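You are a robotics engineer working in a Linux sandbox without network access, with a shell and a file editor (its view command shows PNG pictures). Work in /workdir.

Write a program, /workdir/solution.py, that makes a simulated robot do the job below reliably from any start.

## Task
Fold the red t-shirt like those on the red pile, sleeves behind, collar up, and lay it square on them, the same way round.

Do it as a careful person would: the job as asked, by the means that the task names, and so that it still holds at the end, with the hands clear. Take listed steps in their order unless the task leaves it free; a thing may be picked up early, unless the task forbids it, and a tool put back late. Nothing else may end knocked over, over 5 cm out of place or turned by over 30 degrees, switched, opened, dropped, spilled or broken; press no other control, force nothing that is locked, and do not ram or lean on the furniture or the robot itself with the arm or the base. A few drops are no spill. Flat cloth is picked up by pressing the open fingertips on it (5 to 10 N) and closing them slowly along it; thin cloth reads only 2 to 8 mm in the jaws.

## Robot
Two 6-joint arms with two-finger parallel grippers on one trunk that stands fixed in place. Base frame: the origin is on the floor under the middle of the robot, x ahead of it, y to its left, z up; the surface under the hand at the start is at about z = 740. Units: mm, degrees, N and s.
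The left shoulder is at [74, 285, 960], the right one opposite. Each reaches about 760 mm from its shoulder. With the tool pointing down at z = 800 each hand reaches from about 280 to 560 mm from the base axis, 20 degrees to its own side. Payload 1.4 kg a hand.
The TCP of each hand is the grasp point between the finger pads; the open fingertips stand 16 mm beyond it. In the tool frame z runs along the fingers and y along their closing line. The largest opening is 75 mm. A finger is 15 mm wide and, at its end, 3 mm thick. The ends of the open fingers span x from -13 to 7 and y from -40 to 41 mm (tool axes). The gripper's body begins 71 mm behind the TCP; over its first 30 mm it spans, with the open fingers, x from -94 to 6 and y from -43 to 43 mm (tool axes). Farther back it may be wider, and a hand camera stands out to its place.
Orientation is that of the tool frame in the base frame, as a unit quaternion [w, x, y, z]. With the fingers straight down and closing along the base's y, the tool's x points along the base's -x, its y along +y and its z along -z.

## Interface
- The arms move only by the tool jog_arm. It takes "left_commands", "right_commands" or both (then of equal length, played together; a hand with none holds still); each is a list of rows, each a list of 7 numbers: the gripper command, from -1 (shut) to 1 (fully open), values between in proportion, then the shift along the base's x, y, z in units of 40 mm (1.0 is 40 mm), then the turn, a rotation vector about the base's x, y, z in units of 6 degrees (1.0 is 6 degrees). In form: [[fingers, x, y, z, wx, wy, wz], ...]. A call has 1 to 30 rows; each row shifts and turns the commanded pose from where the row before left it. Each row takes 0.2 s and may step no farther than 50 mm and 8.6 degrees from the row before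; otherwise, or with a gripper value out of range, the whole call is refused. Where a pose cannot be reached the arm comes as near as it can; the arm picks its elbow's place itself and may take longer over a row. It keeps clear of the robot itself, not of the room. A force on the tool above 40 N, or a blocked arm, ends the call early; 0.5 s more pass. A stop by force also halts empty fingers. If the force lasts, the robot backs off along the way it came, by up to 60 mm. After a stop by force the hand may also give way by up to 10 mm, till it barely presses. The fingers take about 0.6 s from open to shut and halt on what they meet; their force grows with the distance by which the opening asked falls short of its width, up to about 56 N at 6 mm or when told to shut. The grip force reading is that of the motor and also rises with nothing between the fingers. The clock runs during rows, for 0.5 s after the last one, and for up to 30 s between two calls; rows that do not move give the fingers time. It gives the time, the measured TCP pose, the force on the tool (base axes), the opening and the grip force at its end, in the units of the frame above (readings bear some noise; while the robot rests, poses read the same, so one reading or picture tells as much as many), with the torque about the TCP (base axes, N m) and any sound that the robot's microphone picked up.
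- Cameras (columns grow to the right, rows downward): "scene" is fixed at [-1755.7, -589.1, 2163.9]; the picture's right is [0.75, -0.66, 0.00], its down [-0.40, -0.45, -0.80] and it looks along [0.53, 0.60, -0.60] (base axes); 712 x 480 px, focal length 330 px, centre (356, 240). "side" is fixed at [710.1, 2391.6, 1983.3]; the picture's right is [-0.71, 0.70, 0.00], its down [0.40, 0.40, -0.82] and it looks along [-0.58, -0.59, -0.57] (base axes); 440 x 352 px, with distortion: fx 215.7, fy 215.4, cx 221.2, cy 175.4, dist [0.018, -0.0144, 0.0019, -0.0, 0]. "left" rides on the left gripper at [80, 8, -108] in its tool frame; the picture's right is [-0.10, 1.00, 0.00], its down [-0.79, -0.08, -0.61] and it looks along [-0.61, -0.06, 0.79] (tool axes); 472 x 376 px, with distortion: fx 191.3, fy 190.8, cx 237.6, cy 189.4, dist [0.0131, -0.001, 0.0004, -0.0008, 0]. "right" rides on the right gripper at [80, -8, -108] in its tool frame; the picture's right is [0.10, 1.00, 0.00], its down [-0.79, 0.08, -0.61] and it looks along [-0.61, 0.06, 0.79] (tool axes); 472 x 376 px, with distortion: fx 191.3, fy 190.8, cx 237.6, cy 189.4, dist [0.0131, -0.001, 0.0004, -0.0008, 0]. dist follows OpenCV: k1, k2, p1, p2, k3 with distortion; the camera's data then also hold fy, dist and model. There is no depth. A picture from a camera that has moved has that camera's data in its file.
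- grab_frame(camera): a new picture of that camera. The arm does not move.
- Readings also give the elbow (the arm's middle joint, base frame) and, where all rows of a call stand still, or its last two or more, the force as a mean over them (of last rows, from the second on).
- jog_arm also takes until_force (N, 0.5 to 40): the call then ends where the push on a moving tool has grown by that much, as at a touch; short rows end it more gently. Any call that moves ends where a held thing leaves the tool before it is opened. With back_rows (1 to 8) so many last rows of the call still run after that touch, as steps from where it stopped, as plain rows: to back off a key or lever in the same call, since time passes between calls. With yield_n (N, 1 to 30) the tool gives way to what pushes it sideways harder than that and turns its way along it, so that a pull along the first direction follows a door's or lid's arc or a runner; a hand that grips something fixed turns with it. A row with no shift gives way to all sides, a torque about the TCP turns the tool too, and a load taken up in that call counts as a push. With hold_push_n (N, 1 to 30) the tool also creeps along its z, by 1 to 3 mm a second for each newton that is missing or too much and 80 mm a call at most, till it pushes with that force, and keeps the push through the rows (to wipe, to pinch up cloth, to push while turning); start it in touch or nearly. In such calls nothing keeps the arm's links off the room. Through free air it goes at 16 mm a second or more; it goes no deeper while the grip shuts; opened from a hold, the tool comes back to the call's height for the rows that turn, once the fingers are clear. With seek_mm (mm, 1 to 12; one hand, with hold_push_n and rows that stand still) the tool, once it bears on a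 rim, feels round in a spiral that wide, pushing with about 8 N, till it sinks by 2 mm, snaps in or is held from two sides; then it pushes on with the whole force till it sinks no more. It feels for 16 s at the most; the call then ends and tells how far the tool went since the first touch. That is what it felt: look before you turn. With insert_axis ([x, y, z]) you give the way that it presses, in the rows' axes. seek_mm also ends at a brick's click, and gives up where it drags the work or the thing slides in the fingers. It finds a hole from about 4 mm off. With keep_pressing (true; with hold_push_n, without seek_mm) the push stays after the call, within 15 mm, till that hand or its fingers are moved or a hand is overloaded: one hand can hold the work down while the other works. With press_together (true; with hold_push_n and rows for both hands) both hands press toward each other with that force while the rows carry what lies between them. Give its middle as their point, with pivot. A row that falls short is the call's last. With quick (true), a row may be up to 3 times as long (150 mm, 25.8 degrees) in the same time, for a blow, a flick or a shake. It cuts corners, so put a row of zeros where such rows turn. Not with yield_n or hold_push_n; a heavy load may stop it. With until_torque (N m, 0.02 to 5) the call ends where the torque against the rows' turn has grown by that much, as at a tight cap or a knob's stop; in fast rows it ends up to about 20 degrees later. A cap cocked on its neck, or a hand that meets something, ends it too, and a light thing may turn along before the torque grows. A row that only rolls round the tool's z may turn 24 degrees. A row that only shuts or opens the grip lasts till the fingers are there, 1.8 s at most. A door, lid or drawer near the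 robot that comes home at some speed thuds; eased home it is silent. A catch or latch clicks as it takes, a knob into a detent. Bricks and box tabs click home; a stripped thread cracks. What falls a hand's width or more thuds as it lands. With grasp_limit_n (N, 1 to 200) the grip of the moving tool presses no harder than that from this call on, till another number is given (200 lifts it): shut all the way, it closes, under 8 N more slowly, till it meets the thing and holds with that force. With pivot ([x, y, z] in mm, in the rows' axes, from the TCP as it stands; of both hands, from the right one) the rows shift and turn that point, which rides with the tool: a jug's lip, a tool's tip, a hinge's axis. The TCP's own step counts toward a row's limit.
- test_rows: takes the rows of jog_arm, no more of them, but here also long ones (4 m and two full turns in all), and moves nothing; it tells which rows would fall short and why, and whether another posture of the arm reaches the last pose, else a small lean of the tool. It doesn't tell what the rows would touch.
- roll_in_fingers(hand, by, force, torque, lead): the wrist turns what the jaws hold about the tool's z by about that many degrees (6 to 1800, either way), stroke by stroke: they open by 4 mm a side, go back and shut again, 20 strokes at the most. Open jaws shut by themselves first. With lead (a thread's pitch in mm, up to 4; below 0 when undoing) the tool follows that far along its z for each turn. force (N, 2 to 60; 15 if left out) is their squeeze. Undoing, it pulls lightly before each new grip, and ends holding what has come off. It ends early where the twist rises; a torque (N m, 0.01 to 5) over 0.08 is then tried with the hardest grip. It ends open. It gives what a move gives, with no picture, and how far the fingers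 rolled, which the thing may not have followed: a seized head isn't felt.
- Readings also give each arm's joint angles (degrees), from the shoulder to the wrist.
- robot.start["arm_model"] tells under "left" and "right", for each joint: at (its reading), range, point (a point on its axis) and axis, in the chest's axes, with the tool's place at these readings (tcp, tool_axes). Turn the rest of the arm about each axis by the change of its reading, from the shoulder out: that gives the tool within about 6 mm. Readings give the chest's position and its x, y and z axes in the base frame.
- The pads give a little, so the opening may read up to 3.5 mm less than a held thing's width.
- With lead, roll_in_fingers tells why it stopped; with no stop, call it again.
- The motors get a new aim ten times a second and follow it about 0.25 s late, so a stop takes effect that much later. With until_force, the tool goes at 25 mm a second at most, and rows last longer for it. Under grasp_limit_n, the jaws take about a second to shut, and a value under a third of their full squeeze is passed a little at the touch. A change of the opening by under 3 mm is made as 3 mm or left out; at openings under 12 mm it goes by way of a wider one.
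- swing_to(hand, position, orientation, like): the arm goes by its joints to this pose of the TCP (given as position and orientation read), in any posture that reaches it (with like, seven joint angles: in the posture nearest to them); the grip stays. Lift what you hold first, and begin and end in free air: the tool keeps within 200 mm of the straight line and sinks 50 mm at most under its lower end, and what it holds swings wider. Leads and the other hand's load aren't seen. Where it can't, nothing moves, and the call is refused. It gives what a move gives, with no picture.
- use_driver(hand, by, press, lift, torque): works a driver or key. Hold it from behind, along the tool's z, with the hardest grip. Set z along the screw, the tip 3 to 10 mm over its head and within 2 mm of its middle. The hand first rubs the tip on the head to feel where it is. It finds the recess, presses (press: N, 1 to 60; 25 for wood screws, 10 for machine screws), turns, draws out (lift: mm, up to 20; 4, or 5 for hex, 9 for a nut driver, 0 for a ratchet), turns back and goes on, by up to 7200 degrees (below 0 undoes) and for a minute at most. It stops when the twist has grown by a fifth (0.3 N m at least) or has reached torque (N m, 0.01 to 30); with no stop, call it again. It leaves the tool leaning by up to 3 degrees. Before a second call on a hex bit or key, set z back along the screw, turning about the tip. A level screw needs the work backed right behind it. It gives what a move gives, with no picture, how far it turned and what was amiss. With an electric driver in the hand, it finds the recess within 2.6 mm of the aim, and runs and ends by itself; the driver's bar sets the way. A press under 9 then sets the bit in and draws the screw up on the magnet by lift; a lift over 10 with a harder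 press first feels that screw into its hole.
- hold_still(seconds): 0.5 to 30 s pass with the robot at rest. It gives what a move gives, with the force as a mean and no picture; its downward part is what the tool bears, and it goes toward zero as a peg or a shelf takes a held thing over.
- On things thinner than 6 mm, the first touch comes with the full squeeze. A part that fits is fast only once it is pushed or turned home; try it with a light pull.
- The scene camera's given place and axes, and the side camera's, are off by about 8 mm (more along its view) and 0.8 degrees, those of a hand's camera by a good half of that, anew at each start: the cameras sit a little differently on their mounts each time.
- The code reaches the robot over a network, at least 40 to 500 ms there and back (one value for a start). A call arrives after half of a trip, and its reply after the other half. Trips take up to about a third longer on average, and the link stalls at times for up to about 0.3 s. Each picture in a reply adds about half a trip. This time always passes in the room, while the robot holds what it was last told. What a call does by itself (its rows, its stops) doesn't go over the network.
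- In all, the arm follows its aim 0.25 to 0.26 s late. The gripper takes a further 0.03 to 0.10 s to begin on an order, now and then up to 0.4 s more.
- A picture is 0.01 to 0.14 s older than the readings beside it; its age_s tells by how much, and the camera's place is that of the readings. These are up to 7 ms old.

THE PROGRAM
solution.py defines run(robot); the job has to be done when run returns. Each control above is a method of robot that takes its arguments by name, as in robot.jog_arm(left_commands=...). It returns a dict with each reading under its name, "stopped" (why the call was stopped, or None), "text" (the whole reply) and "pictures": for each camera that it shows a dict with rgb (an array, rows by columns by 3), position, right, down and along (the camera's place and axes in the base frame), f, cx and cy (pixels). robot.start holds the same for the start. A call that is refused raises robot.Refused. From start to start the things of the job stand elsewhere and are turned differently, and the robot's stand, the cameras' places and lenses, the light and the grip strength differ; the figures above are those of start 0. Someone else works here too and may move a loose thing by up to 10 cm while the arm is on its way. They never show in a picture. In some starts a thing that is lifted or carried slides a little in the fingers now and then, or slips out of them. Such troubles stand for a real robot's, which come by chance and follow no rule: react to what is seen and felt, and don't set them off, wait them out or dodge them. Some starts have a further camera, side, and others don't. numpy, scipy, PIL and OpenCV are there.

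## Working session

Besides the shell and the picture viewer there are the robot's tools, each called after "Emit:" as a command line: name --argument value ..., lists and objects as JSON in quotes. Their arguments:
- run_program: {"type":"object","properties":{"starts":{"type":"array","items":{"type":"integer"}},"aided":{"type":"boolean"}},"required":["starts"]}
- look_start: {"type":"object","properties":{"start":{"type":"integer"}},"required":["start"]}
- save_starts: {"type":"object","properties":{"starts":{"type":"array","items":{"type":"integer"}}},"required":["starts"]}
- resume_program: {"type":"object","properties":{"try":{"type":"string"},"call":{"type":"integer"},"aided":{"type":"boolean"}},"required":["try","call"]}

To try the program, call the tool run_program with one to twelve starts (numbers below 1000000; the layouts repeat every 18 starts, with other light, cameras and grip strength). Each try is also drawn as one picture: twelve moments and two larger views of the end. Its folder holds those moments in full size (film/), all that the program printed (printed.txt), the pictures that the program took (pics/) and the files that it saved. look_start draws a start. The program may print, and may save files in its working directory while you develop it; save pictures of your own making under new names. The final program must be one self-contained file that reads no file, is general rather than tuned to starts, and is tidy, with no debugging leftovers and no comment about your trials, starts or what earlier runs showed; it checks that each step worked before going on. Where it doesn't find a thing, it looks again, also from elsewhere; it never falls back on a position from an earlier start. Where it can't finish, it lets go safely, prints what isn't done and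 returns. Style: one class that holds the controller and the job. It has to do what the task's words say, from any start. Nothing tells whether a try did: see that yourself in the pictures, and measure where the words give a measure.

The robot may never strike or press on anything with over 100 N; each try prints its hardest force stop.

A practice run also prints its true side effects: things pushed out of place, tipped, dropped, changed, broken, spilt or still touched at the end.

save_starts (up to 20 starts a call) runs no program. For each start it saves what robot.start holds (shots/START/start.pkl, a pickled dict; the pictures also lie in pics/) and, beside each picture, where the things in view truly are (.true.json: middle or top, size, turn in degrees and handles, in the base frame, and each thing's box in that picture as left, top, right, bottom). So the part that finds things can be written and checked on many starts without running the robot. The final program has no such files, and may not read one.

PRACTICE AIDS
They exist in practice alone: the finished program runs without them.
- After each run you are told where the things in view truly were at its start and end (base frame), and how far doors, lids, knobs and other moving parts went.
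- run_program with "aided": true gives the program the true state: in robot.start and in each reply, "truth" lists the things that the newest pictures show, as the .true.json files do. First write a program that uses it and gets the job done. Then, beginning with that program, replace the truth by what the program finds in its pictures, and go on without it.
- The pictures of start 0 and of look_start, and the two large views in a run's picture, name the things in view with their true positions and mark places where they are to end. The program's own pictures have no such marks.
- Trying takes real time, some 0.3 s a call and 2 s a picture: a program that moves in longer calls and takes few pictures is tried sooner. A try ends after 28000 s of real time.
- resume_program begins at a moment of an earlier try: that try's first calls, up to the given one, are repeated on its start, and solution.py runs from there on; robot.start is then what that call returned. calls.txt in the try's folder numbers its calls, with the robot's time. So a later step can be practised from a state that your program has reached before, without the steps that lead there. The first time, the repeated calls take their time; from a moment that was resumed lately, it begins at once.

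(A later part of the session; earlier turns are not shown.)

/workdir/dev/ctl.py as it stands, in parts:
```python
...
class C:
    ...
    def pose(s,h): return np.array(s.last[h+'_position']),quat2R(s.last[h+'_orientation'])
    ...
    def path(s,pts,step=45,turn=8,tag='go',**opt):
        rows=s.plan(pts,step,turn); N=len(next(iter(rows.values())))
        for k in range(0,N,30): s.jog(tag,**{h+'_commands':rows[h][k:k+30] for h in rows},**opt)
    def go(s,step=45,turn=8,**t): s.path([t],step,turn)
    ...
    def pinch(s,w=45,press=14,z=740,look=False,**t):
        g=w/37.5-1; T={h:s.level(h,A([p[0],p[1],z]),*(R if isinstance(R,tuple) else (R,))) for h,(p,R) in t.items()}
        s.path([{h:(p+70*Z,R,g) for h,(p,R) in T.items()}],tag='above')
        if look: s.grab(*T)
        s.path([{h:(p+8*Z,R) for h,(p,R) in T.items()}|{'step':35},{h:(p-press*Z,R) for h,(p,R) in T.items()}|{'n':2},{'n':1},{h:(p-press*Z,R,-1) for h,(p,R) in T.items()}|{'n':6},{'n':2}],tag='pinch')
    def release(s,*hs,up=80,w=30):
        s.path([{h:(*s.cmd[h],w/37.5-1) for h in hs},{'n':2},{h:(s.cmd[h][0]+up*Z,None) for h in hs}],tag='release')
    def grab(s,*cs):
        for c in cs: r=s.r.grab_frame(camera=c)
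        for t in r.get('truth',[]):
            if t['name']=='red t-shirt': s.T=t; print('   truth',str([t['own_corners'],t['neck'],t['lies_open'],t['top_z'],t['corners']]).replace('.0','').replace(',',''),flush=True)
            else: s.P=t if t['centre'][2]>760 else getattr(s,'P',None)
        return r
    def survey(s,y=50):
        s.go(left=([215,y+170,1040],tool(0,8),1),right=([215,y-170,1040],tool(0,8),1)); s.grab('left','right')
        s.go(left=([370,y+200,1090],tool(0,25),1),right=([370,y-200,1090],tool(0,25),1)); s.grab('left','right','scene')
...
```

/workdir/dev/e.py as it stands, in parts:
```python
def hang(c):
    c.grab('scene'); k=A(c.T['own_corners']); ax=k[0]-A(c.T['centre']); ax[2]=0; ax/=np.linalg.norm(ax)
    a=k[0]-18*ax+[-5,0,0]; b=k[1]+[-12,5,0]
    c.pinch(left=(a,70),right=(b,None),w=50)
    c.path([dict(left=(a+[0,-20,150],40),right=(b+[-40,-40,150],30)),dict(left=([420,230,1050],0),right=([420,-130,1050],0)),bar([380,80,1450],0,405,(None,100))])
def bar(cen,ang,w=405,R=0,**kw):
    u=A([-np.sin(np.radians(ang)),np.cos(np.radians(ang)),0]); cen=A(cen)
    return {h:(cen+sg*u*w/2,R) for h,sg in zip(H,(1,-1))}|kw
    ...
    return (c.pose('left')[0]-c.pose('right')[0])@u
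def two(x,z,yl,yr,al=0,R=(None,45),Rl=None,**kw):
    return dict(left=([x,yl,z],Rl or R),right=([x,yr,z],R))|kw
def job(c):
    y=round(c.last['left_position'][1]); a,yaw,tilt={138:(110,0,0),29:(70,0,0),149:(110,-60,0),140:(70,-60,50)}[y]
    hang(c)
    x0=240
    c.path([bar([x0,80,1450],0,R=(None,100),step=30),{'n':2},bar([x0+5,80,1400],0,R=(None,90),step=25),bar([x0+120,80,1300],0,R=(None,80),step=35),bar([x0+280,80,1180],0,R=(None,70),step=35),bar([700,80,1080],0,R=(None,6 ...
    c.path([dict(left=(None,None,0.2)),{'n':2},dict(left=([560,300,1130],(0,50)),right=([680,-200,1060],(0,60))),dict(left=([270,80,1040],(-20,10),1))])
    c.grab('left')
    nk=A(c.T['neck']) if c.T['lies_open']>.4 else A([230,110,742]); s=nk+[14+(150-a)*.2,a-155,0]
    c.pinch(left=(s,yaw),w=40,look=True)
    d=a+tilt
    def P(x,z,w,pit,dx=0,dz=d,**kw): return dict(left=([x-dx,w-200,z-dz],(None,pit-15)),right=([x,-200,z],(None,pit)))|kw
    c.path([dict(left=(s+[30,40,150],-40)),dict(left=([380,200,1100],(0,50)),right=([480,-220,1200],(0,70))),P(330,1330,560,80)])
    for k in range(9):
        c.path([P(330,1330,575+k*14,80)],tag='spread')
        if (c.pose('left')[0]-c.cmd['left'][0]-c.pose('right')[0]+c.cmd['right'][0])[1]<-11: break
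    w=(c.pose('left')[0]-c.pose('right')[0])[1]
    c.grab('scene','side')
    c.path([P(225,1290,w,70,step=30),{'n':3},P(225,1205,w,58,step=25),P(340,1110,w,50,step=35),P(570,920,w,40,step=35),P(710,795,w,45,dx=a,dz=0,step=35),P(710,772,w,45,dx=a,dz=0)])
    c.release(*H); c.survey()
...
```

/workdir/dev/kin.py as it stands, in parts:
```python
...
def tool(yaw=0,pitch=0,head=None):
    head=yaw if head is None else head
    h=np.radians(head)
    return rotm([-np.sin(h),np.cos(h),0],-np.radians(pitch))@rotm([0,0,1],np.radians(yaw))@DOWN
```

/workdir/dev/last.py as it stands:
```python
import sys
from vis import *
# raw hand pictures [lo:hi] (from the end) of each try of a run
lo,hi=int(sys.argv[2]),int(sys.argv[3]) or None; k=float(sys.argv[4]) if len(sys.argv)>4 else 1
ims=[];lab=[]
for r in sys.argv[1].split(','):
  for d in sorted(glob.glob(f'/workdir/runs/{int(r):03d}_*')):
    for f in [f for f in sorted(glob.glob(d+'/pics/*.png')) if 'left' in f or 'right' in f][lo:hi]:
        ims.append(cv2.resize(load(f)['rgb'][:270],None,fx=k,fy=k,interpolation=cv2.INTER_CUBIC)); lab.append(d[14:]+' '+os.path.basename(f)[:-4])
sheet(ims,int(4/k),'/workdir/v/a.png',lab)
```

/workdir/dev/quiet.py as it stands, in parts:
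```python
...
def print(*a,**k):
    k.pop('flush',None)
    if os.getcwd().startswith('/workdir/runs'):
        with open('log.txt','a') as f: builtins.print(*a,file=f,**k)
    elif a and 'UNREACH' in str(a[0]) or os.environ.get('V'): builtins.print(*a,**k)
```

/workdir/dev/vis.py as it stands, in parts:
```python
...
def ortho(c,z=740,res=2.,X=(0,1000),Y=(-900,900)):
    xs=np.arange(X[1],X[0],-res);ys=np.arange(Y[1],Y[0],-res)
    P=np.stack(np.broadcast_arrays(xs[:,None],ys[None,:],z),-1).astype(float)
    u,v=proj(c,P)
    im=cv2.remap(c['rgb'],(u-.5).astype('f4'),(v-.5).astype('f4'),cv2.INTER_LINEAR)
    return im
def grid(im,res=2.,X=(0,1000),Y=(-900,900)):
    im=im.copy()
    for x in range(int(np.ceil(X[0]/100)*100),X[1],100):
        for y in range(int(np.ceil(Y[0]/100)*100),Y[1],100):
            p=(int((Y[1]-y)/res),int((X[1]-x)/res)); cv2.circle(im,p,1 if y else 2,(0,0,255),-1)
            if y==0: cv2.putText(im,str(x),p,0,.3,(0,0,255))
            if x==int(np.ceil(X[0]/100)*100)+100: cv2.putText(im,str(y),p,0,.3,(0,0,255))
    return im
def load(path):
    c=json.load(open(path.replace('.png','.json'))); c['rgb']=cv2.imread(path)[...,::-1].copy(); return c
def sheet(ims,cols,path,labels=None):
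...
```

View /workdir/v/a.png

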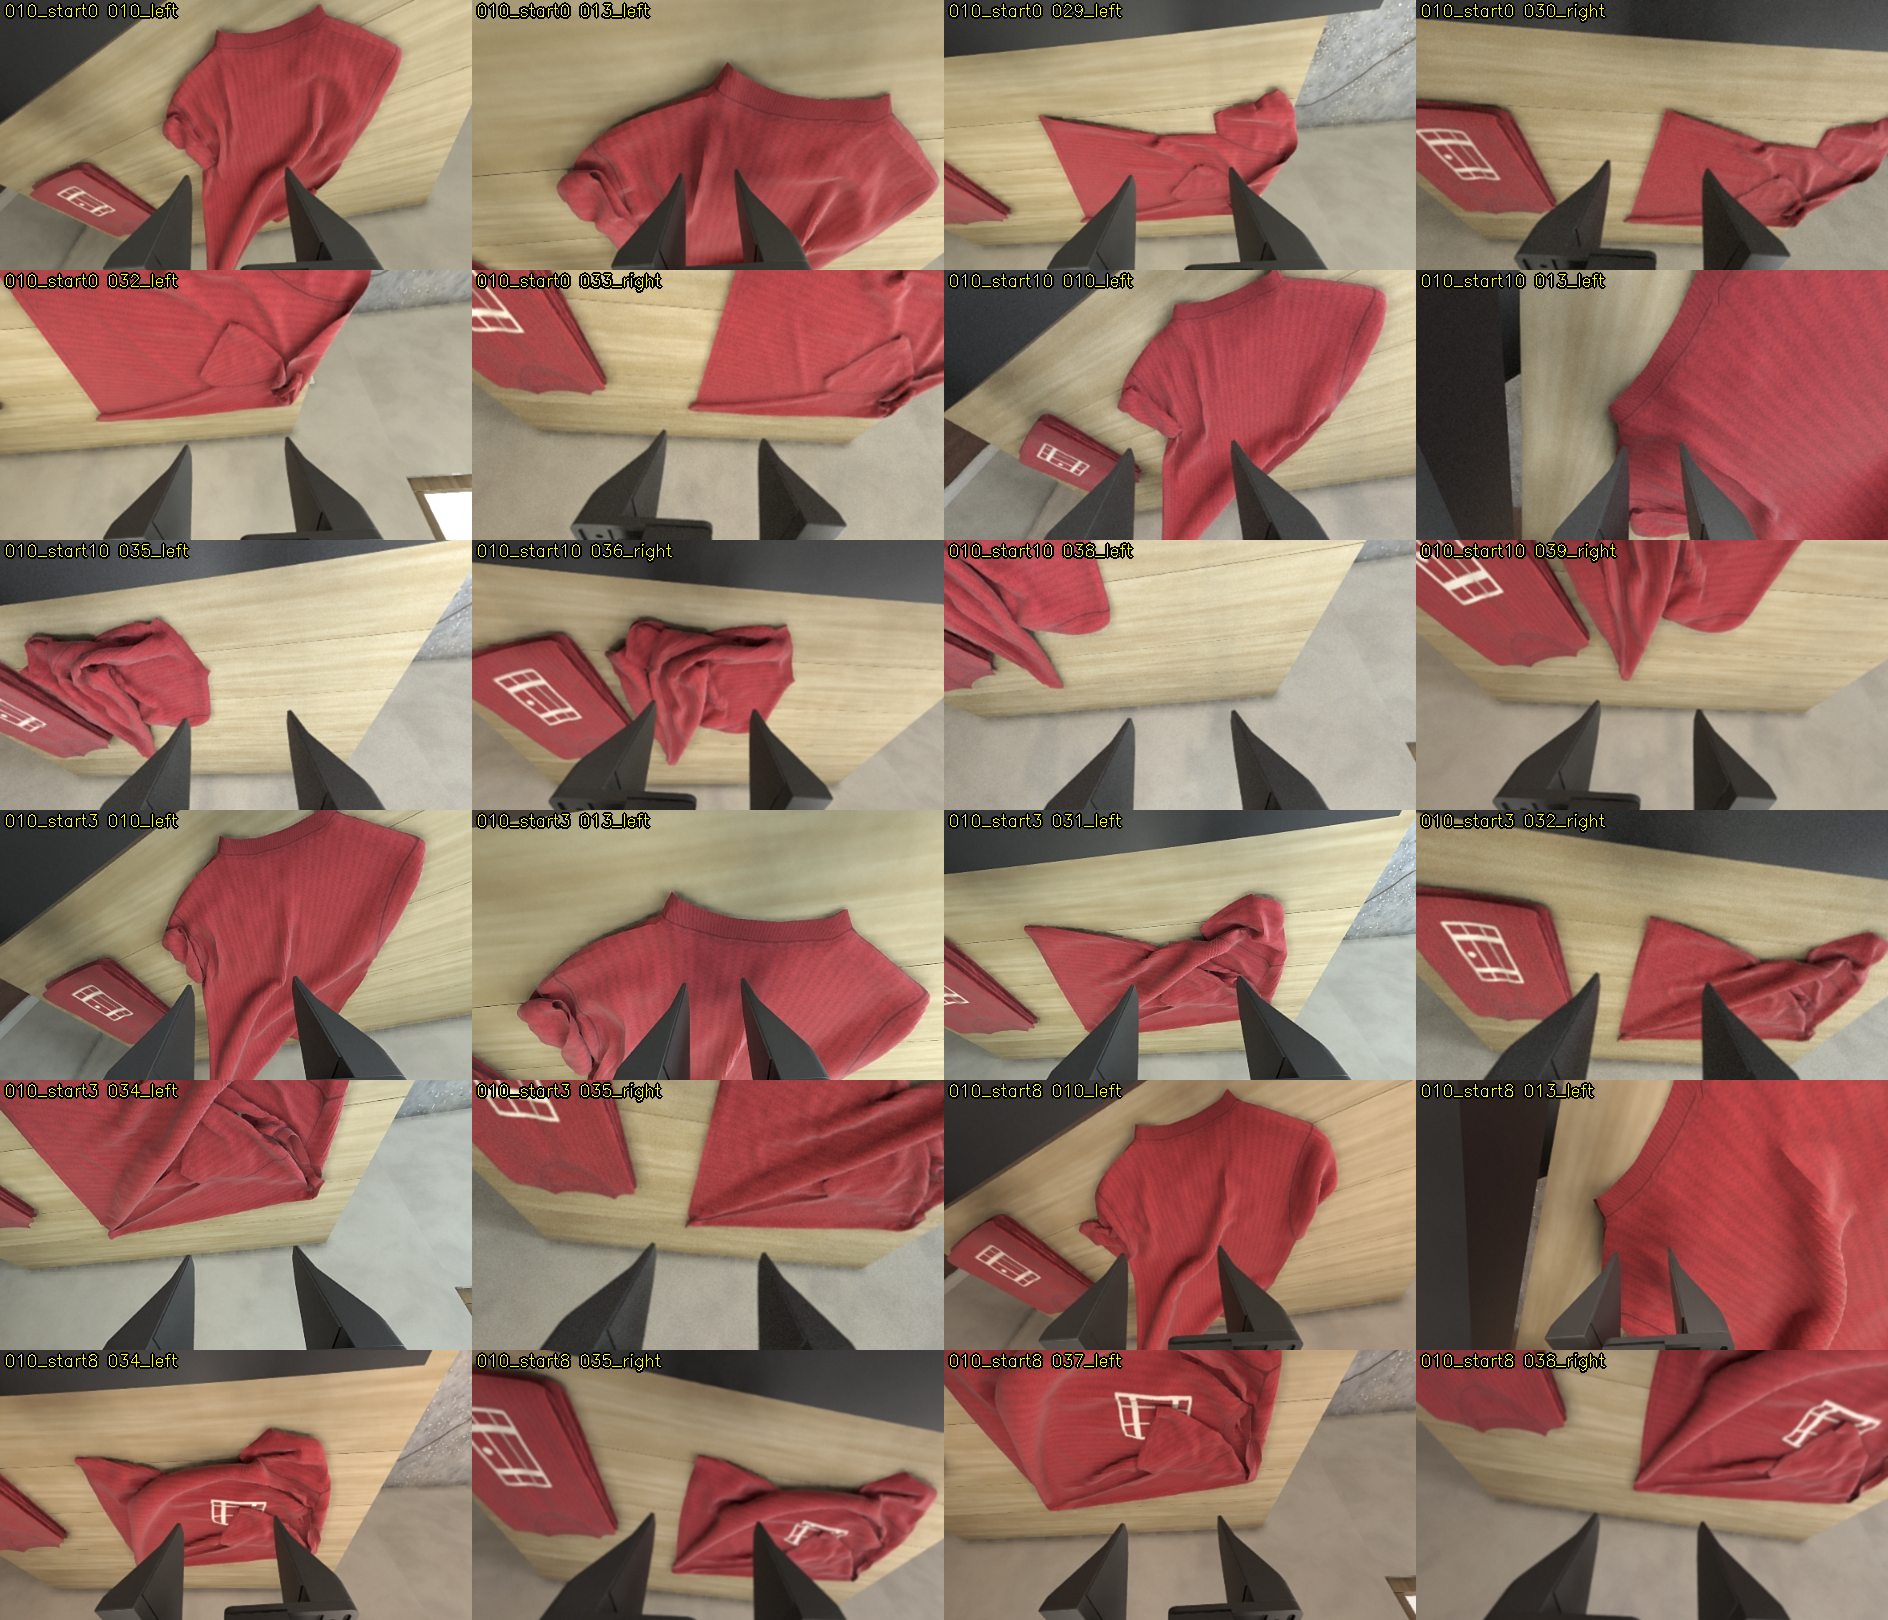

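```bash
cd /workdir; cat dev/model.py | head -c 900; echo; cat runs/009_start3/calls.txt | head -14; cd dev; python - <<'E'
from vis import *
import re
ims=[];lab=[]
for s in (0,3,8,10):
    d=f'/workdir/runs/010_start{s}'
    fs=[f for f in sorted(glob.glob(d+'/pics/*.png')) if 'left' in f][1:3]
    t=[l for l in open(d+'/log.txt') if 'truth' in l][1]; nk=list(map(int,re.findall(r'-?\d+',t)[12:14])); print(t)
    for f in fs:
        kw=dict(res=1.5,X=(100,700),Y=(-250,450)); im=grid(ortho(load(f),745,**kw),**kw)
        for p in (nk,np.add(nk,[28,-175])): cv2.circle(im,(int((450-p[1])/1.5),int((700-p[0])/1.5)),4,(0,255,0),1)
        ims.append(im); lab.append(f[-28:])
sheet(ims,4,'/workdir/v/a.png',lab)
E
```

```text
MODEL={'left': {'at': [46.72, 22.18, 0.0, 81.31, 76.2, 90.31, 46.55], 'range': [[-148.0, 173.0], [-88.0, 118.0], [0.0, 0.0], [2.0, 175.0], [-88.0, 88.0], [2.0, 178.0], [-118.0, 118.0]], 'point': [[60.0, 300.0, -40.9], [73.7, 285.4, 0.0], [73.7, 285.4, 0.0], [142.0, 212.8, 244.5], [314.9, 29.2, 245.6], [342.3, 0.2, 171.8], [315.5, 28.9, 136.3]], 'axis': [[0.0, 0.0, -1.0], [0.728, 0.6855, 0.0], [0.0, 0.0, 0.0], [0.728, 0.6855, 0.0], [0.728, 0.6855, 0.0], [0.6855, -0.728, 0.0052], [-0.0076, 0.0001, 1.0]], 'slides': [False, False, False, False, False, False, False], 'tcp': [272.5, 29.1, 5.0], 'tool_axes': [[-1.0, 0.0029, -0.0076], [0.0029, 1.0, 0.0], [0.0076, -0.0001, -1.0]]}, 'right': {'at': [13.78, 10.3, 0.0, 97.01, 72.76, 89.62, 13.87], 'range': [[-148.0, 173.0], [-88.0, 118.0], [0.0, 0.0], [2.0, 175.0], [-88.0, 88.0], [2.0, 178.0], [-118.0, 118.0]], 'point': [[60.0, -300.0, -40.9], [79.4
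1 0.1 s grab_frame
2 2.6 s jog_arm
3 6.7 s jog_arm
4 11.9 s jog_arm
5 18.2 s jog_arm
6 22.3 s jog_arm
7 22.3 s grab_frame
8 24.2 s jog_arm
9 24.2 s grab_frame
10 28.2 s jog_arm
11 32.8 s jog_arm
12 33.7 s jog_arm
13 34.5 s jog_arm
14 34.5 s grab_frame
   truth [[[823 -35 747] [696 -200 1047] [302 -122 764] [444 246 741]] [252 120 742] 0.57 1056 [[671 -206 1020] [830 -28 742] [368 311 747] [220 51 742]]]

   truth [[[866 38 745] [699 -202 1035] [292 -119 764] [442 262 741]] [241 125 742] 0.67 1047 [[708 -200 1028] [876 45 742] [348 323 754] [209 54 742]]]

   truth [[[865 48 753] [695 -201 1032] [309 -203 744] [421 299 741]] [222 98 742] 0.7 1043 [[695 -201 1032] [865 48 753] [394 333 742] [197 29 742]]]

   truth [[[866 14 753] [693 -194 1048] [315 -130 757] [450 274 741]] [253 115 742] 0.62 1059 [[665 -201 1025] [869 14 742] [360 322 745] [229 49 750]]]
```

View /workdir/v/a.png

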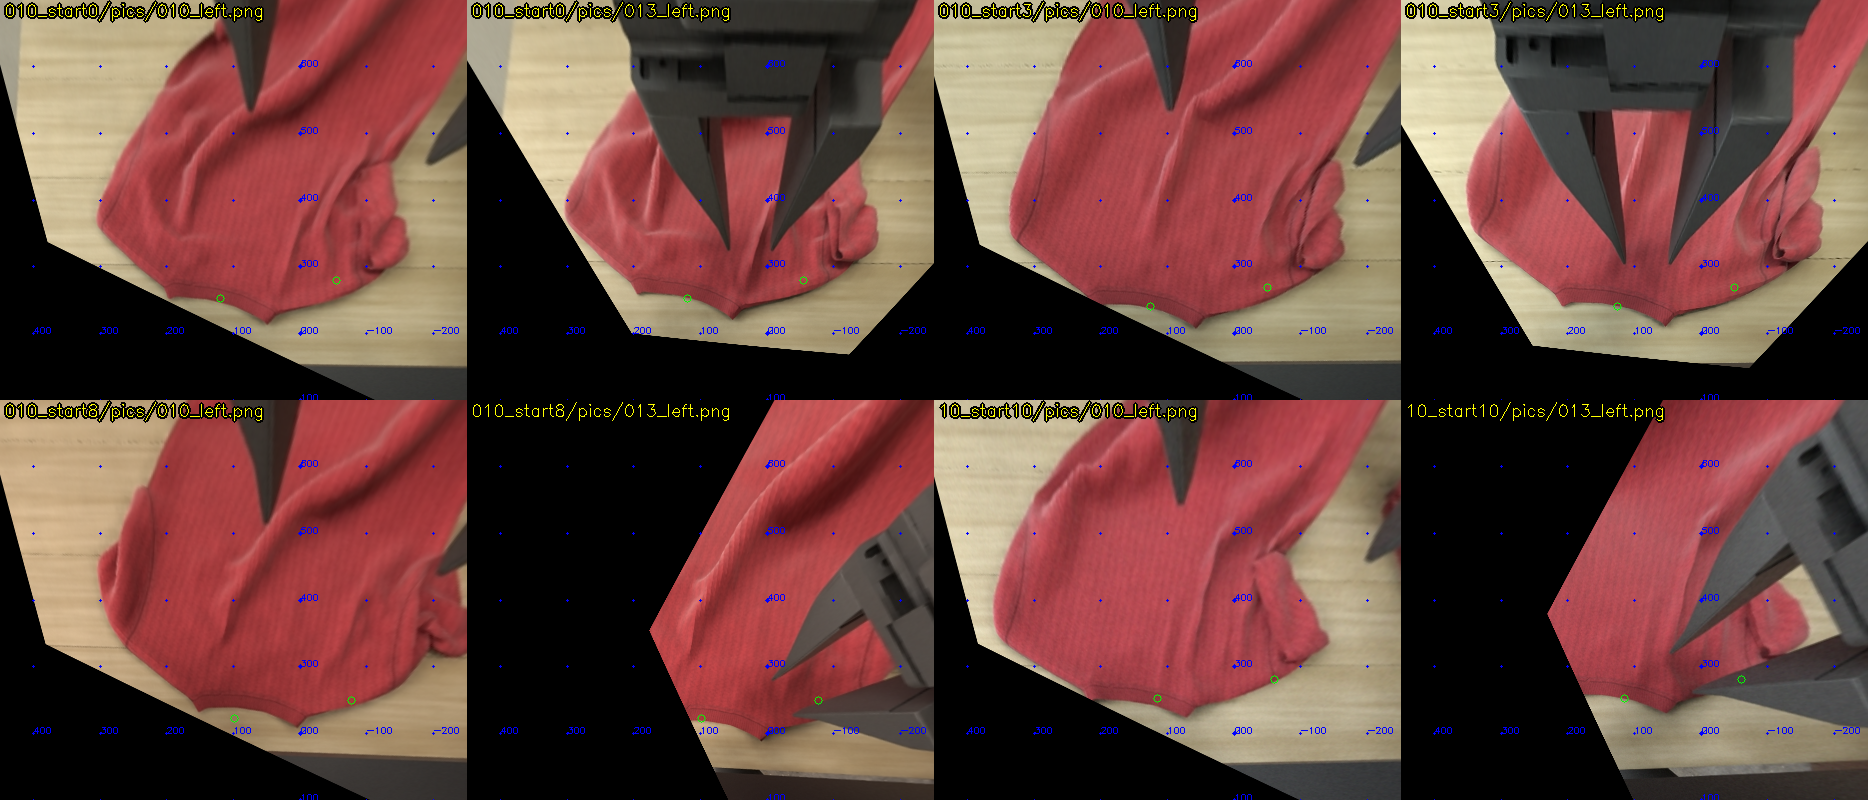

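```bash
cd /workdir; python - <<'E'
s=open('dev/e.py').read()
i=s.index('def two(')
open('dev/lib.py','w').write(s[:i]+'''
START=int(os.getcwd().split('start')[-1].split('_')[0]) if 'start' in os.getcwd() else int(os.environ.get('S',0))
def run(robot):
    try: job(C(robot))
    except Short: print('SHORT')
def first(c):
    hang(c)
    x0=240
    c.path([bar([x0,80,1450],0,R=(None,100),step=30),{'n':2},bar([x0+5,80,1400],0,R=(None,90),step=25),bar([x0+120,80,1300],0,R=(None,80),step=35),bar([x0+280,80,1180],0,R=(None,70),step=35),bar([700,80,1080],0,R=(None,60),step=35)])
    c.path([dict(left=(None,None,0.2)),{'n':2},dict(left=([560,300,1130],(0,50)),right=([680,-200,1060],(0,60))),dict(left=([270,80,1040],(-20,10),1))])
''')
open('dev/e.py','w').write('''def job(c):
    yp,yl,yr={0:(0,-90,-75),3:(45,-45,-60),8:(0,-90,-20),12:(0,-20,-75)}[START]
    if 'start' not in os.getcwd(): first(c)
    c.grab('left')
    nk=A(c.T['neck']) if c.T['lies_open']>.4 else A([230,110,742]); s=nk+[52,-192,0]
    c.pinch(left=(s,yp),w=40,look=True)
    def P(x,z,w,pit,**kw): return dict(left=([x,w-215,z],(yl,pit)),right=([x,-215,z],(yr,pit)))|kw
    c.path([dict(left=(s+[30,40,150],yp-20)),dict(left=([380,200,1100],((yp+yl)/2-15,40)),right=([480,-220,1150],(yr/2,55))),P(330,1290,550,65)])
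    for k in range(9):
        c.path([P(330,1290,570+k*14,65)],tag='spread')
        if (c.pose('left')[0]-c.cmd['left'][0]-c.pose('right')[0]+c.cmd['right'][0])[1]<-11: break
    w=(c.pose('left')[0]-c.pose('right')[0])[1]
    c.grab('scene','side')
    c.path([P(235,1290,w,60,step=30),{'n':3},P(235,1205,w,50,step=25),P(340,1110,w,40,step=35),P(560,910,w,35,step=35),P(690,795,w,40,step=35),P(690,772,w,40)])
    c.release(*H); c.survey()
''')
E
sed -i 's#dev/ctl.py dev/e.py#dev/ctl.py dev/lib.py dev/e.py#' mk; sh mk; cd dev; for s in 0 3 8 12; do S=$s python fake.py $s; done
```

```text
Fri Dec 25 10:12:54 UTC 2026

== start 0
[9: 171 154 121] [13: 217 184 37] [22: 225 196 75] [27: 323 239 284] [16: 249 190 281] [6: 122 73 121] [13: 138 64 37] [19: 118 72 75] [1: 376 252 528] [1: 384 252 526] [1: 393 252 524] [1: 401 252 523] [1: 410 253 521] [1: 415 254 519] [1: 420 255 518] [1: 423 256 516] [1: 424 257 516] [30: 408 226 63] [1: 469 222 40] [5: 469 222 40] [13: 243 153 139] [4: 257 187 355] 
== start 3
[9: 181 161 121] [13: 218 169 37] [22: 226 172 75] [27: 323 239 284] [16: 249 190 281] [9: 122 94 121] [13: 138 87 37] [19: 151 90 75] [1: 393 262 531] [1: 400 262 534] [1: 407 262 537] [1: 415 262 540] [1: 420 262 543] [1: 422 262 545] [1: 423 262 545] [1: 424 262 545] [1: 426 262 545] [30: 405 218 81] [1: 491 215 58] [5: 491 215 58] [13: 243 153 155] [4: 257 187 355] 
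== start 8
[9: 221 168 117] [13: 221 168 35] [22: 229 180 75] [27: 323 239 284] [16: 249 190 281] [6: 122 73 121] [13: 139 64 37] [19: 118 72 75] [1: 419 252 513] [1: 427 252 513] [1: 435 252 513] [1: 443 252 513] [1: 452 253 513] [1: 454 254 513] [1: 455 255 513] [1: 454 256 513] [1: 454 259 513] [30: 432 224 63] [1: 509 221 40] [5: 509 221 40] [13: 243 153 139] [4: 257 187 355] 
== start 12
[9: 179 187 121] [13: 209 173 37] [22: 217 184 75] [27: 323 239 284] [16: 249 190 281] [6: 122 73 121] [13: 139 64 37] [18: 118 72 75] [1: 402 257 509] [1: 409 257 511] [1: 416 257 513] [1: 418 257 515] [1: 420 257 517] [1: 421 257 519] [1: 423 257 522] [1: 425 257 524] [1: 426 257 526] [30: 401 212 72] [1: 498 209 50] [5: 495 209 50] [13: 243 153 147] [4: 257 187 355] 
```

Emit:
resume_program --try "009_start3" --call 6 --aided true

```text
start 3: the program ran to its end; ended at 51 s after 20 calls; force stops 0; side effects: none; picture: runs/011_start3/film.png
truly, at the start (base frame, mm): red t-shirt middle [391.0, 7.0, 756.0], its own corners (two of the hem, then the upper outer ends) [[357.0, 395.0, 743.0], [524.0, 67.0, 742.0], [534.0, -62.0, 741.0], [470.0, -138.0, 741.0]], the middle of its top edge [263.0, -197.0, 746.0], 32% lying open; folded red t-shirt middle [464.0, -454.0, 769.0], turned -88.0 degrees; folded red t-shirt middle [470.0, -449.0, 749.0], turned -91.0 degrees
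truly, at the end (base frame, mm): red t-shirt middle [530.0, 174.0, 747.0], its own corners (two of the hem, then the upper outer ends) [[276.0, -143.0, 742.0], [699.0, -201.0, 762.0], [579.0, 330.0, 750.0], [376.0, 375.0, 741.0]], the middle of its top edge [592.0, 365.0, 746.0], 73% lying open
```

Emit:
resume_program --try "009_start0" --call 6 --aided true

```text
start 0: the program ran to its end; ended at 54 s after 23 calls; force stops 0; side effects: none; picture: runs/012_start0/film.png
truly, at the start (base frame, mm): red t-shirt middle [386.0, -118.0, 756.0], its own corners (two of the hem, then the upper outer ends) [[383.0, 272.0, 743.0], [523.0, -69.0, 742.0], [523.0, -199.0, 741.0], [453.0, -269.0, 741.0]], the middle of its top edge [242.0, -311.0, 746.0], 33% lying open; folded red t-shirt middle [495.0, -555.0, 769.0], turned -88.0 degrees; folded red t-shirt middle [500.0, -550.0, 749.0], turned -90.0 degrees
truly, at the end (base frame, mm): red t-shirt middle [505.0, 165.0, 746.0], its own corners (two of the hem, then the upper outer ends) [[288.0, -183.0, 742.0], [685.0, -201.0, 751.0], [580.0, 332.0, 753.0], [299.0, 316.0, 741.0]], the middle of its top edge [532.0, 459.0, 740.0], 81% lying open
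```

```bash
cd /workdir; ls -l --time-style=full-iso runs/01[12]*/{solution.py,log.txt}; for d in runs/01[12]_*; do echo $d; grep -h -A1 'NOTE\|SHORT' $d/log.txt | cut -c1-330; grep spread $d/log.txt | tail -n 1; done; cd dev; python last.py 11,12 -4 0 2
```

```text
-rw-r--r-- 1 agent agent  2032 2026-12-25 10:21:19.784668297 +0000 runs/011_start3/log.txt
-rw-r--r-- 1 agent agent 12526 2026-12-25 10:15:11.317494911 +0000 runs/011_start3/solution.py
-rw-r--r-- 1 agent agent  2423 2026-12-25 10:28:49.668668297 +0000 runs/012_start0/log.txt
-rw-r--r-- 1 agent agent 12526 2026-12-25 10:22:23.664668297 +0000 runs/012_start0/solution.py
runs/011_start3
spread rt 6 t 36.1  l [ 334  373 1279] e[  4 -10 -11] F[-1 -4  2] w3.5 g54.9 r [ 332 -213 1297] e[2 2 7] F[ 1  1 -2] w2.0 g51.9
runs/012_start0
spread rt 5 t 39.3  l [ 336  414 1281] e[  6 -11  -9] F[-0 -2  3] w2.5 g41.6 r [ 328 -209 1296] e[-2  6  6] F[-0  2 -2] w3.1 g50.4
```

View /workdir/v/a.png

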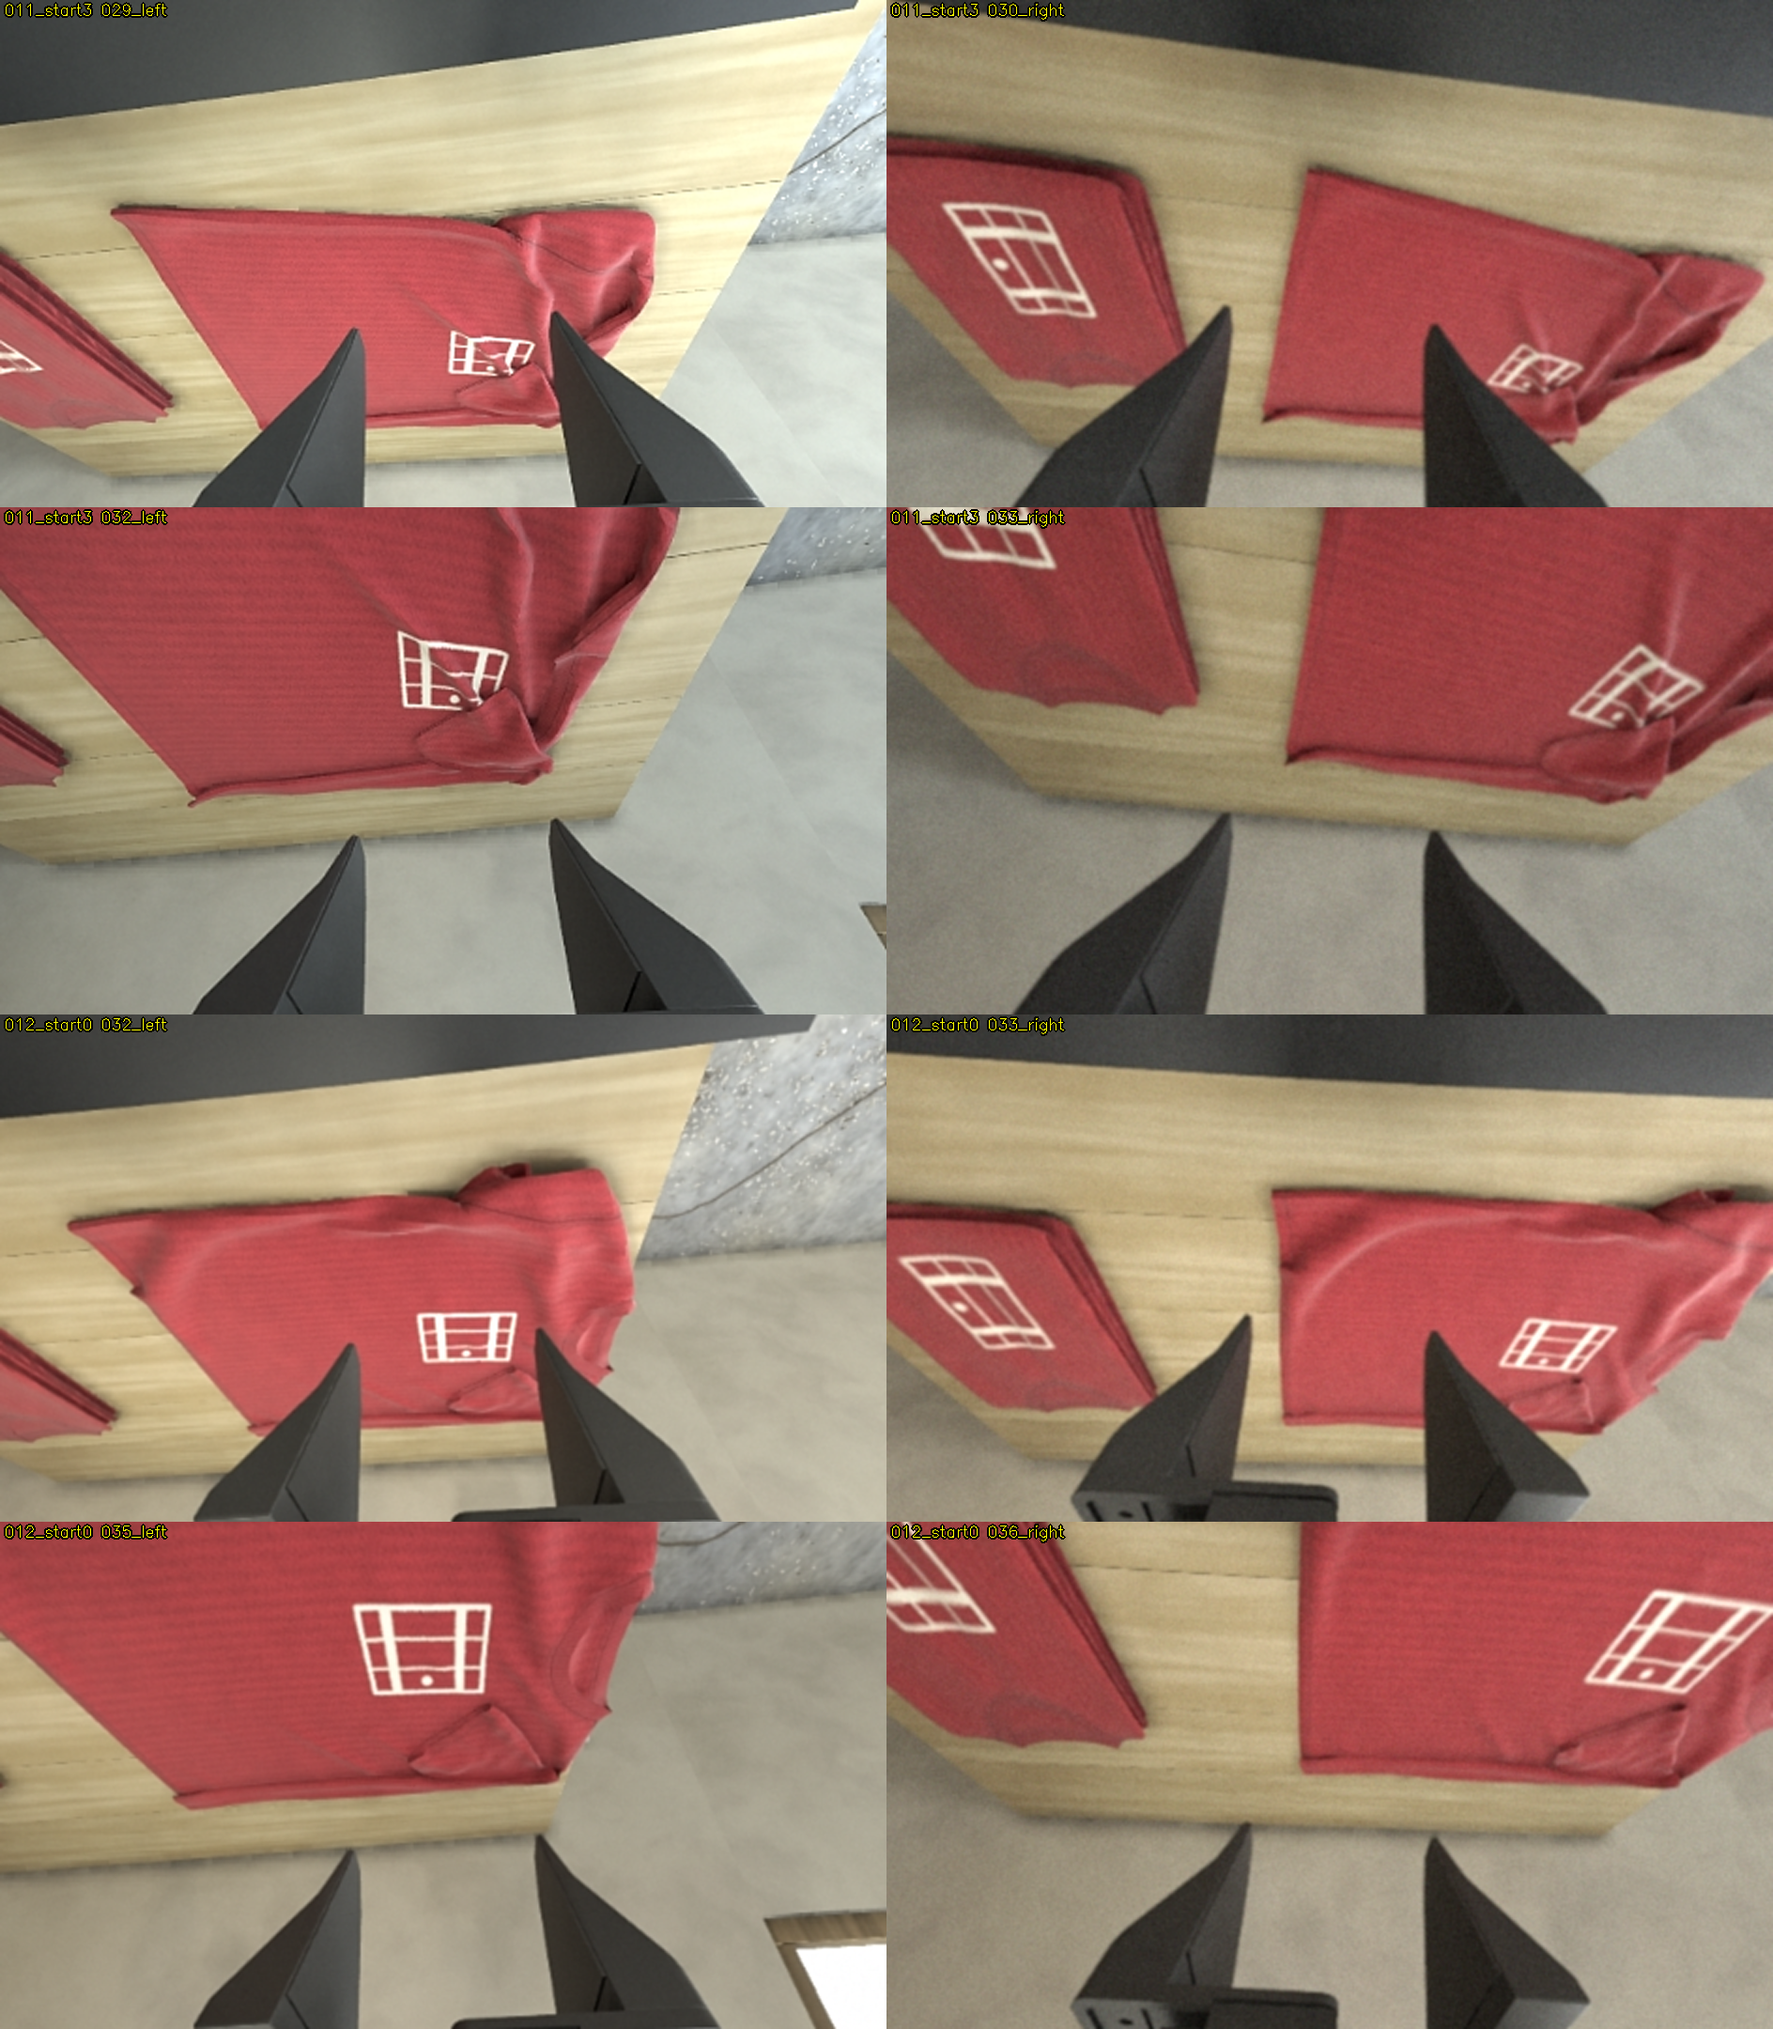

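```bash
cd /workdir; cat >> dev/lib.py <<'E'
def stretch(c,P,w0,ax=A([0,1,0]),step=14):
    for k in range(9):
        c.path([P(w0+k*step)],tag='spread')
        if (c.pose('left')[0]-c.cmd['left'][0]-c.pose('right')[0]+c.cmd['right'][0])@ax<-11: break
    return (c.pose('left')[0]-c.pose('right')[0])@ax
def second(c,yr0):
    c.grab('left')
    nk=A(c.T['neck']) if c.T['lies_open']>.4 else A([230,110,742]); s=nk+[52,-192,0]
    c.pinch(left=(s,0),w=40,look=True)
    def P(x,z,w,pit,**kw): return dict(left=([x,w+yr0,z],(-90,pit)),right=([x,yr0,z],(-75,pit)))|kw
    c.path([dict(left=(s+[30,40,150],-20)),dict(left=([380,200,1100],(-60,40)),right=([480,-220,1150],(-37,55))),P(330,1290,550,65)])
    w=stretch(c,lambda w:P(330,1290,w,65),580)
    c.path([P(235,1290,w,60,step=30),{'n':3},P(235,1205,w,50,step=25),P(340,1110,w,40,step=35),P(560,910,w,35,step=35),P(690,795,w,40,step=35),P(690,772,w,40)])
    letgo(c)
def letgo(c,w=24):
    c.path([{h:(*c.cmd[h],w/37.5-1) for h in H},{'n':2},{h:(c.cmd[h][0]-30*c.cmd[h][1][:,2],None) for h in H}|{'step':20},{h:(c.cmd[h][0]-30*c.cmd[h][1][:,2]+70*Z,None) for h in H}],tag='release')
def look(c,y=90):
    c.go(left=([300,y+150,1075],tool(0,8),.2),right=([300,y-150,1075],tool(0,8),.2)); c.grab('left','right')
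def frame(c,side):
    nk=A(c.T['neck']); k=A(c.T['own_corners'])
    if 'start' not in os.getcwd(): nk=A([{-1:520,1:400,0:400}[side],440,742]); k=A([[nk[0]-222,-210,742],[nk[0]+222,-210,742]])
    d=nk-(k[0] if side<0 else k[1] if side>0 else (k[0]+k[1])/2); a=np.arctan2(d[1],d[0])-side*np.arcsin(222/np.hypot(*d[:2]))
    u=A([np.cos(a),np.sin(a),0]); v=A([u[1],-u[0],0]); nk[2]=740
    print('   frame',nk,np.degrees(a),np.hypot(*d[:2]))
    return nk,u,v,d@u
E
cat > dev/e.py <<'E'
def job(c):
    c.grab('scene'); p=getattr(c,'P',None) or {'centre':[0,-450],'yaw':-90}; a=np.radians(p['yaw']+90); yr0=max(-250,p['centre'][1]+143*np.cos(a)+186*abs(np.sin(a))+50)
    first(c); second(c,yr0); look(c,yr0+320)
    # near fold
    nk,u,v,L=frame(c,-1); sh=nk-140*v-40*u; hm=nk-140*v-(L-16)*u
    c.pinch(left=(sh,90),right=(hm,90),w=40,look=True)
    def P(x,z,w,pit,**kw): return dict(left=([x,w+yr0,z],(90,pit)),right=([x,yr0,z],(90,pit)))|kw
    w=L-56
    c.path([P(sh[0]+40,900,w-10,10),P(600,1230,w-10,70)])
    w=stretch(c,lambda w:P(600,1230,w,70),w,step=10); c.grab('scene')
    c.path([P(635,1200,w,70,step=25),P(635,1125,w,60,step=25),P(420,915,w,35,step=35),P(280,785,w,35,step=30),P(255,767,w,40,step=15)])
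    letgo(c); look(c,yr0+320)
    # far fold
    nk,u,v,L=frame(c,1); sh=nk+140*v-40*u; hm=nk+140*v-(L-16)*u
    c.pinch(left=(sh,90),right=(hm,90),w=40,look=True)
    def Q(dx,z,pit,e=6,**kw): return dict(left=(sh+dx*v+e*u+(z-740)*Z,(90,pit)),right=(hm+dx*v-e*u+(z-740)*Z,(90,pit)))|kw
    c.path([Q(-30,860,10,0),Q(-120,970,10),Q(-205,1010,10),{'n':2}]); c.grab('scene')
    c.path([Q(-200,975,10,step=25),Q(-30,800,0,step=30),Q(0,768,0,step=15)])
    letgo(c); look(c,yr0+320)
    # length fold
    nk,u,v,L=frame(c,0); m=nk-345*u
    c.pinch(left=(m-122*v,0),right=(m+122*v,0),w=40,look=True)
    c.path([dict(left=(m-122*v+200*Z,(0,0)),right=(m+122*v+200*Z,(0,25))),bar([m[0]+20,m[1],1140],75,244,(-15,50)),bar([520,30,1150],35,244,(-55,60)),bar([610,30,1150],0,244,(-90,70))])
    w=stretch(c,lambda w:bar([610,30,1150],0,w,(-90,70)),246,step=8); c.grab('scene','side')
    c.path([bar([610,30,1110],0,w,(-90,65),step=25),bar([420,30,915],0,w,(-90,35),step=35),bar([280,30,790],0,w,(-90,30),step=30),bar([255,30,772],0,w,(-90,30),step=15)])
    letgo(c); look(c,30); c.grab('scene')
E
sh mk; python -c "
import json;print([{k:v for k,v in t.items() if k!='box'} for t in json.load(open('/workdir/shots/1/pics/000_scene.true.json'))['things']][1])"; cd dev; for s in 1 3; do S=$s python fake.py $s; done
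```

```text
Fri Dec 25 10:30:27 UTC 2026
{'name': 'folded red t-shirt', 'centre': [426.0, -353.0, 769.0], 'size': [286.0, 372.0, 20.0], 'yaw': -98.0, 'tilt': 0, 'foot_top_z': [760.0, 779.0]}

== start 1
[9: 178 153 106] [13: 224 143 24] [23: 233 152 66] [27: 323 239 284] [16: 249 190 281] [6: 122 73 121] [13: 139 64 37] [20: 119 72 75] [1: 371 256 517] [1: 376 257 516] [1: 378 260 516] [1: 380 262 516] [1: 382 262 517] [1: 384 262 517] [1: 385 262 517] [1: 387 262 518] [1: 389 262 518] [30: 353 208 59] [1: 468 205 37] [7: 464 204 36] [12: 217 235 152] [12: 240 193 121] [13: 392 218 37] [13: 380 225 77] [1: 392 267 479] [1: 401 267 479] [1: 410 266 477] [1: 419 264 476] [1: 427 262 475] [1: 436 261 474] [1: 445 258 473] [1: 455 256 472] [1: 464 253 470] [25: 366 14 47] [7: 366 10 47] [12: 217 58 159] [12: 240 225 121] [13: 392 216 37] [12: 392 228 77] [14: 403 220 63] [7: 404 220 63] [12: 217 231 181] [8: -16 69 106] [13: -9 60 23] [24: -7 60 66] [1: 116 272 375] [1: 122 272 375] [1: 129 272 375] [1: 135 273 375] [1: 141 273 376] [1: 148 273 376] [1: 154 273 376] [1: 160 274 376] [1: 167 274 377] [20: 159 29 40] [7: 184 26 40] [12: 193 75 157] 
== start 3
[9: 181 161 121] [13: 218 169 37] [22: 226 172 75] [27: 323 239 284] [16: 249 190 281] [6: 122 73 121] [13: 139 64 37] [18: 119 72 75] [1: 385 253 532] [1: 392 252 530] [1: 400 252 528] [1: 408 252 526] [1: 416 252 524] [1: 425 253 522] [1: 433 253 520] [1: 438 254 519] [1: 442 255 517] [30: 420 222 64] [1: 478 225 41] [7: 476 225 41] [12: 213 236 156] [12: 236 194 121] [13: 392 218 37] [13: 383 225 77] [1: 392 275 472] [1: 400 275 473] [1: 408 275 473] [1: 416 274 473] [1: 425 274 473] [1: 433 273 473] [1: 441 273 473] [1: 450 272 473] [1: 458 271 473] [25: 426 17 52] [7: 389 12 52] [12: 213 61 169] [12: 236 225 121] [13: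 392 216 37] [12: 392 228 77] [14: 403 220 63] [7: 404 220 63] [12: 213 234 181] [9: -17 69 106] [13: -9 60 23] [24: -7 60 66] [1: 116 272 375] [1: 122 272 375] [1: 129 272 375] [1: 135 273 375] [1: 141 273 376] [1: 148 273 376] [1: 154 273 376] [1: 160 273 376] [1: 167 274 377] [20: 159 29 40] [7: 184 26 40] [12: 193 75 157] 
```

```bash
cd /workdir; sed -i 's/P(280,785,w,35,step=30),P(255,767,w,40,step=15)/P(290,785,w,28,step=30),P(265,767,w,28,step=15)/; s/c.pinch(left=(m-122\*v,0)/c.pinch(left=(m-122*v,(0,25))/; s/left=(m-122\*v+200\*Z,(0,0))/left=(m-122*v+200*Z,(0,30))/; s/bar(\[280,30,790\],0,w,(-90,30),step=30),bar(\[255,30,772\],0,w,(-90,30),step=15)/bar([290,30,790],0,w,(-90,28),step=30),bar([265,30,772],0,w,(-90,28),step=15)/' dev/e.py; sh mk; cd dev; for s in 1; do S=$s python fake.py $s; done
```

```text
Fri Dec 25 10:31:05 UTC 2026

== start 1
[9: 178 153 106] [13: 224 143 24] [23: 233 152 66] [27: 323 239 284] [16: 249 190 281] [6: 122 73 121] [13: 139 64 37] [20: 119 72 75] [1: 371 256 517] [1: 376 257 516] [1: 378 260 516] [1: 380 262 516] [1: 382 262 517] [1: 384 262 517] [1: 385 262 517] [1: 387 262 518] [1: 389 262 518] [30: 353 208 59] [1: 468 205 37] [7: 464 204 36] [12: 217 235 152] [12: 240 193 121] [13: 392 218 37] [13: 380 225 77] [1: 392 267 479] [1: 401 267 479] [1: 410 266 477] [1: 419 264 476] [1: 427 262 475] [1: 436 261 474] [1: 445 258 473] [1: 455 256 472] [1: 464 253 470] [25: 362 48 65] [7: 361 45 65] [12: 217 87 181] [12: 240 225 121] [13: 392 216 37] [12: 392 228 77] [14: 403 220 63] [7: 404 220 63] [12: 217 231 181] [8: 18 12 106] [13: 38 12 23] [22: 38 14 66] [1: 116 272 375] [1: 122 272 375] [1: 129 272 375] [1: 135 273 375] [1: 141 273 376] [1: 148 273 376] [1: 154 273 376] [1: 160 274 376] [1: 167 274 377] [20: 159 43 43] [7: 177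 39 43] [12: 187 86 160] 
```

```bash
cd /workdir; sed -i 's/c.pinch(left=(m-122\*v,(0,25))/c.pinch(left=(m-120*v,(0,20))/' dev/e.py; sh mk
```

```text
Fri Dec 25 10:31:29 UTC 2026
```

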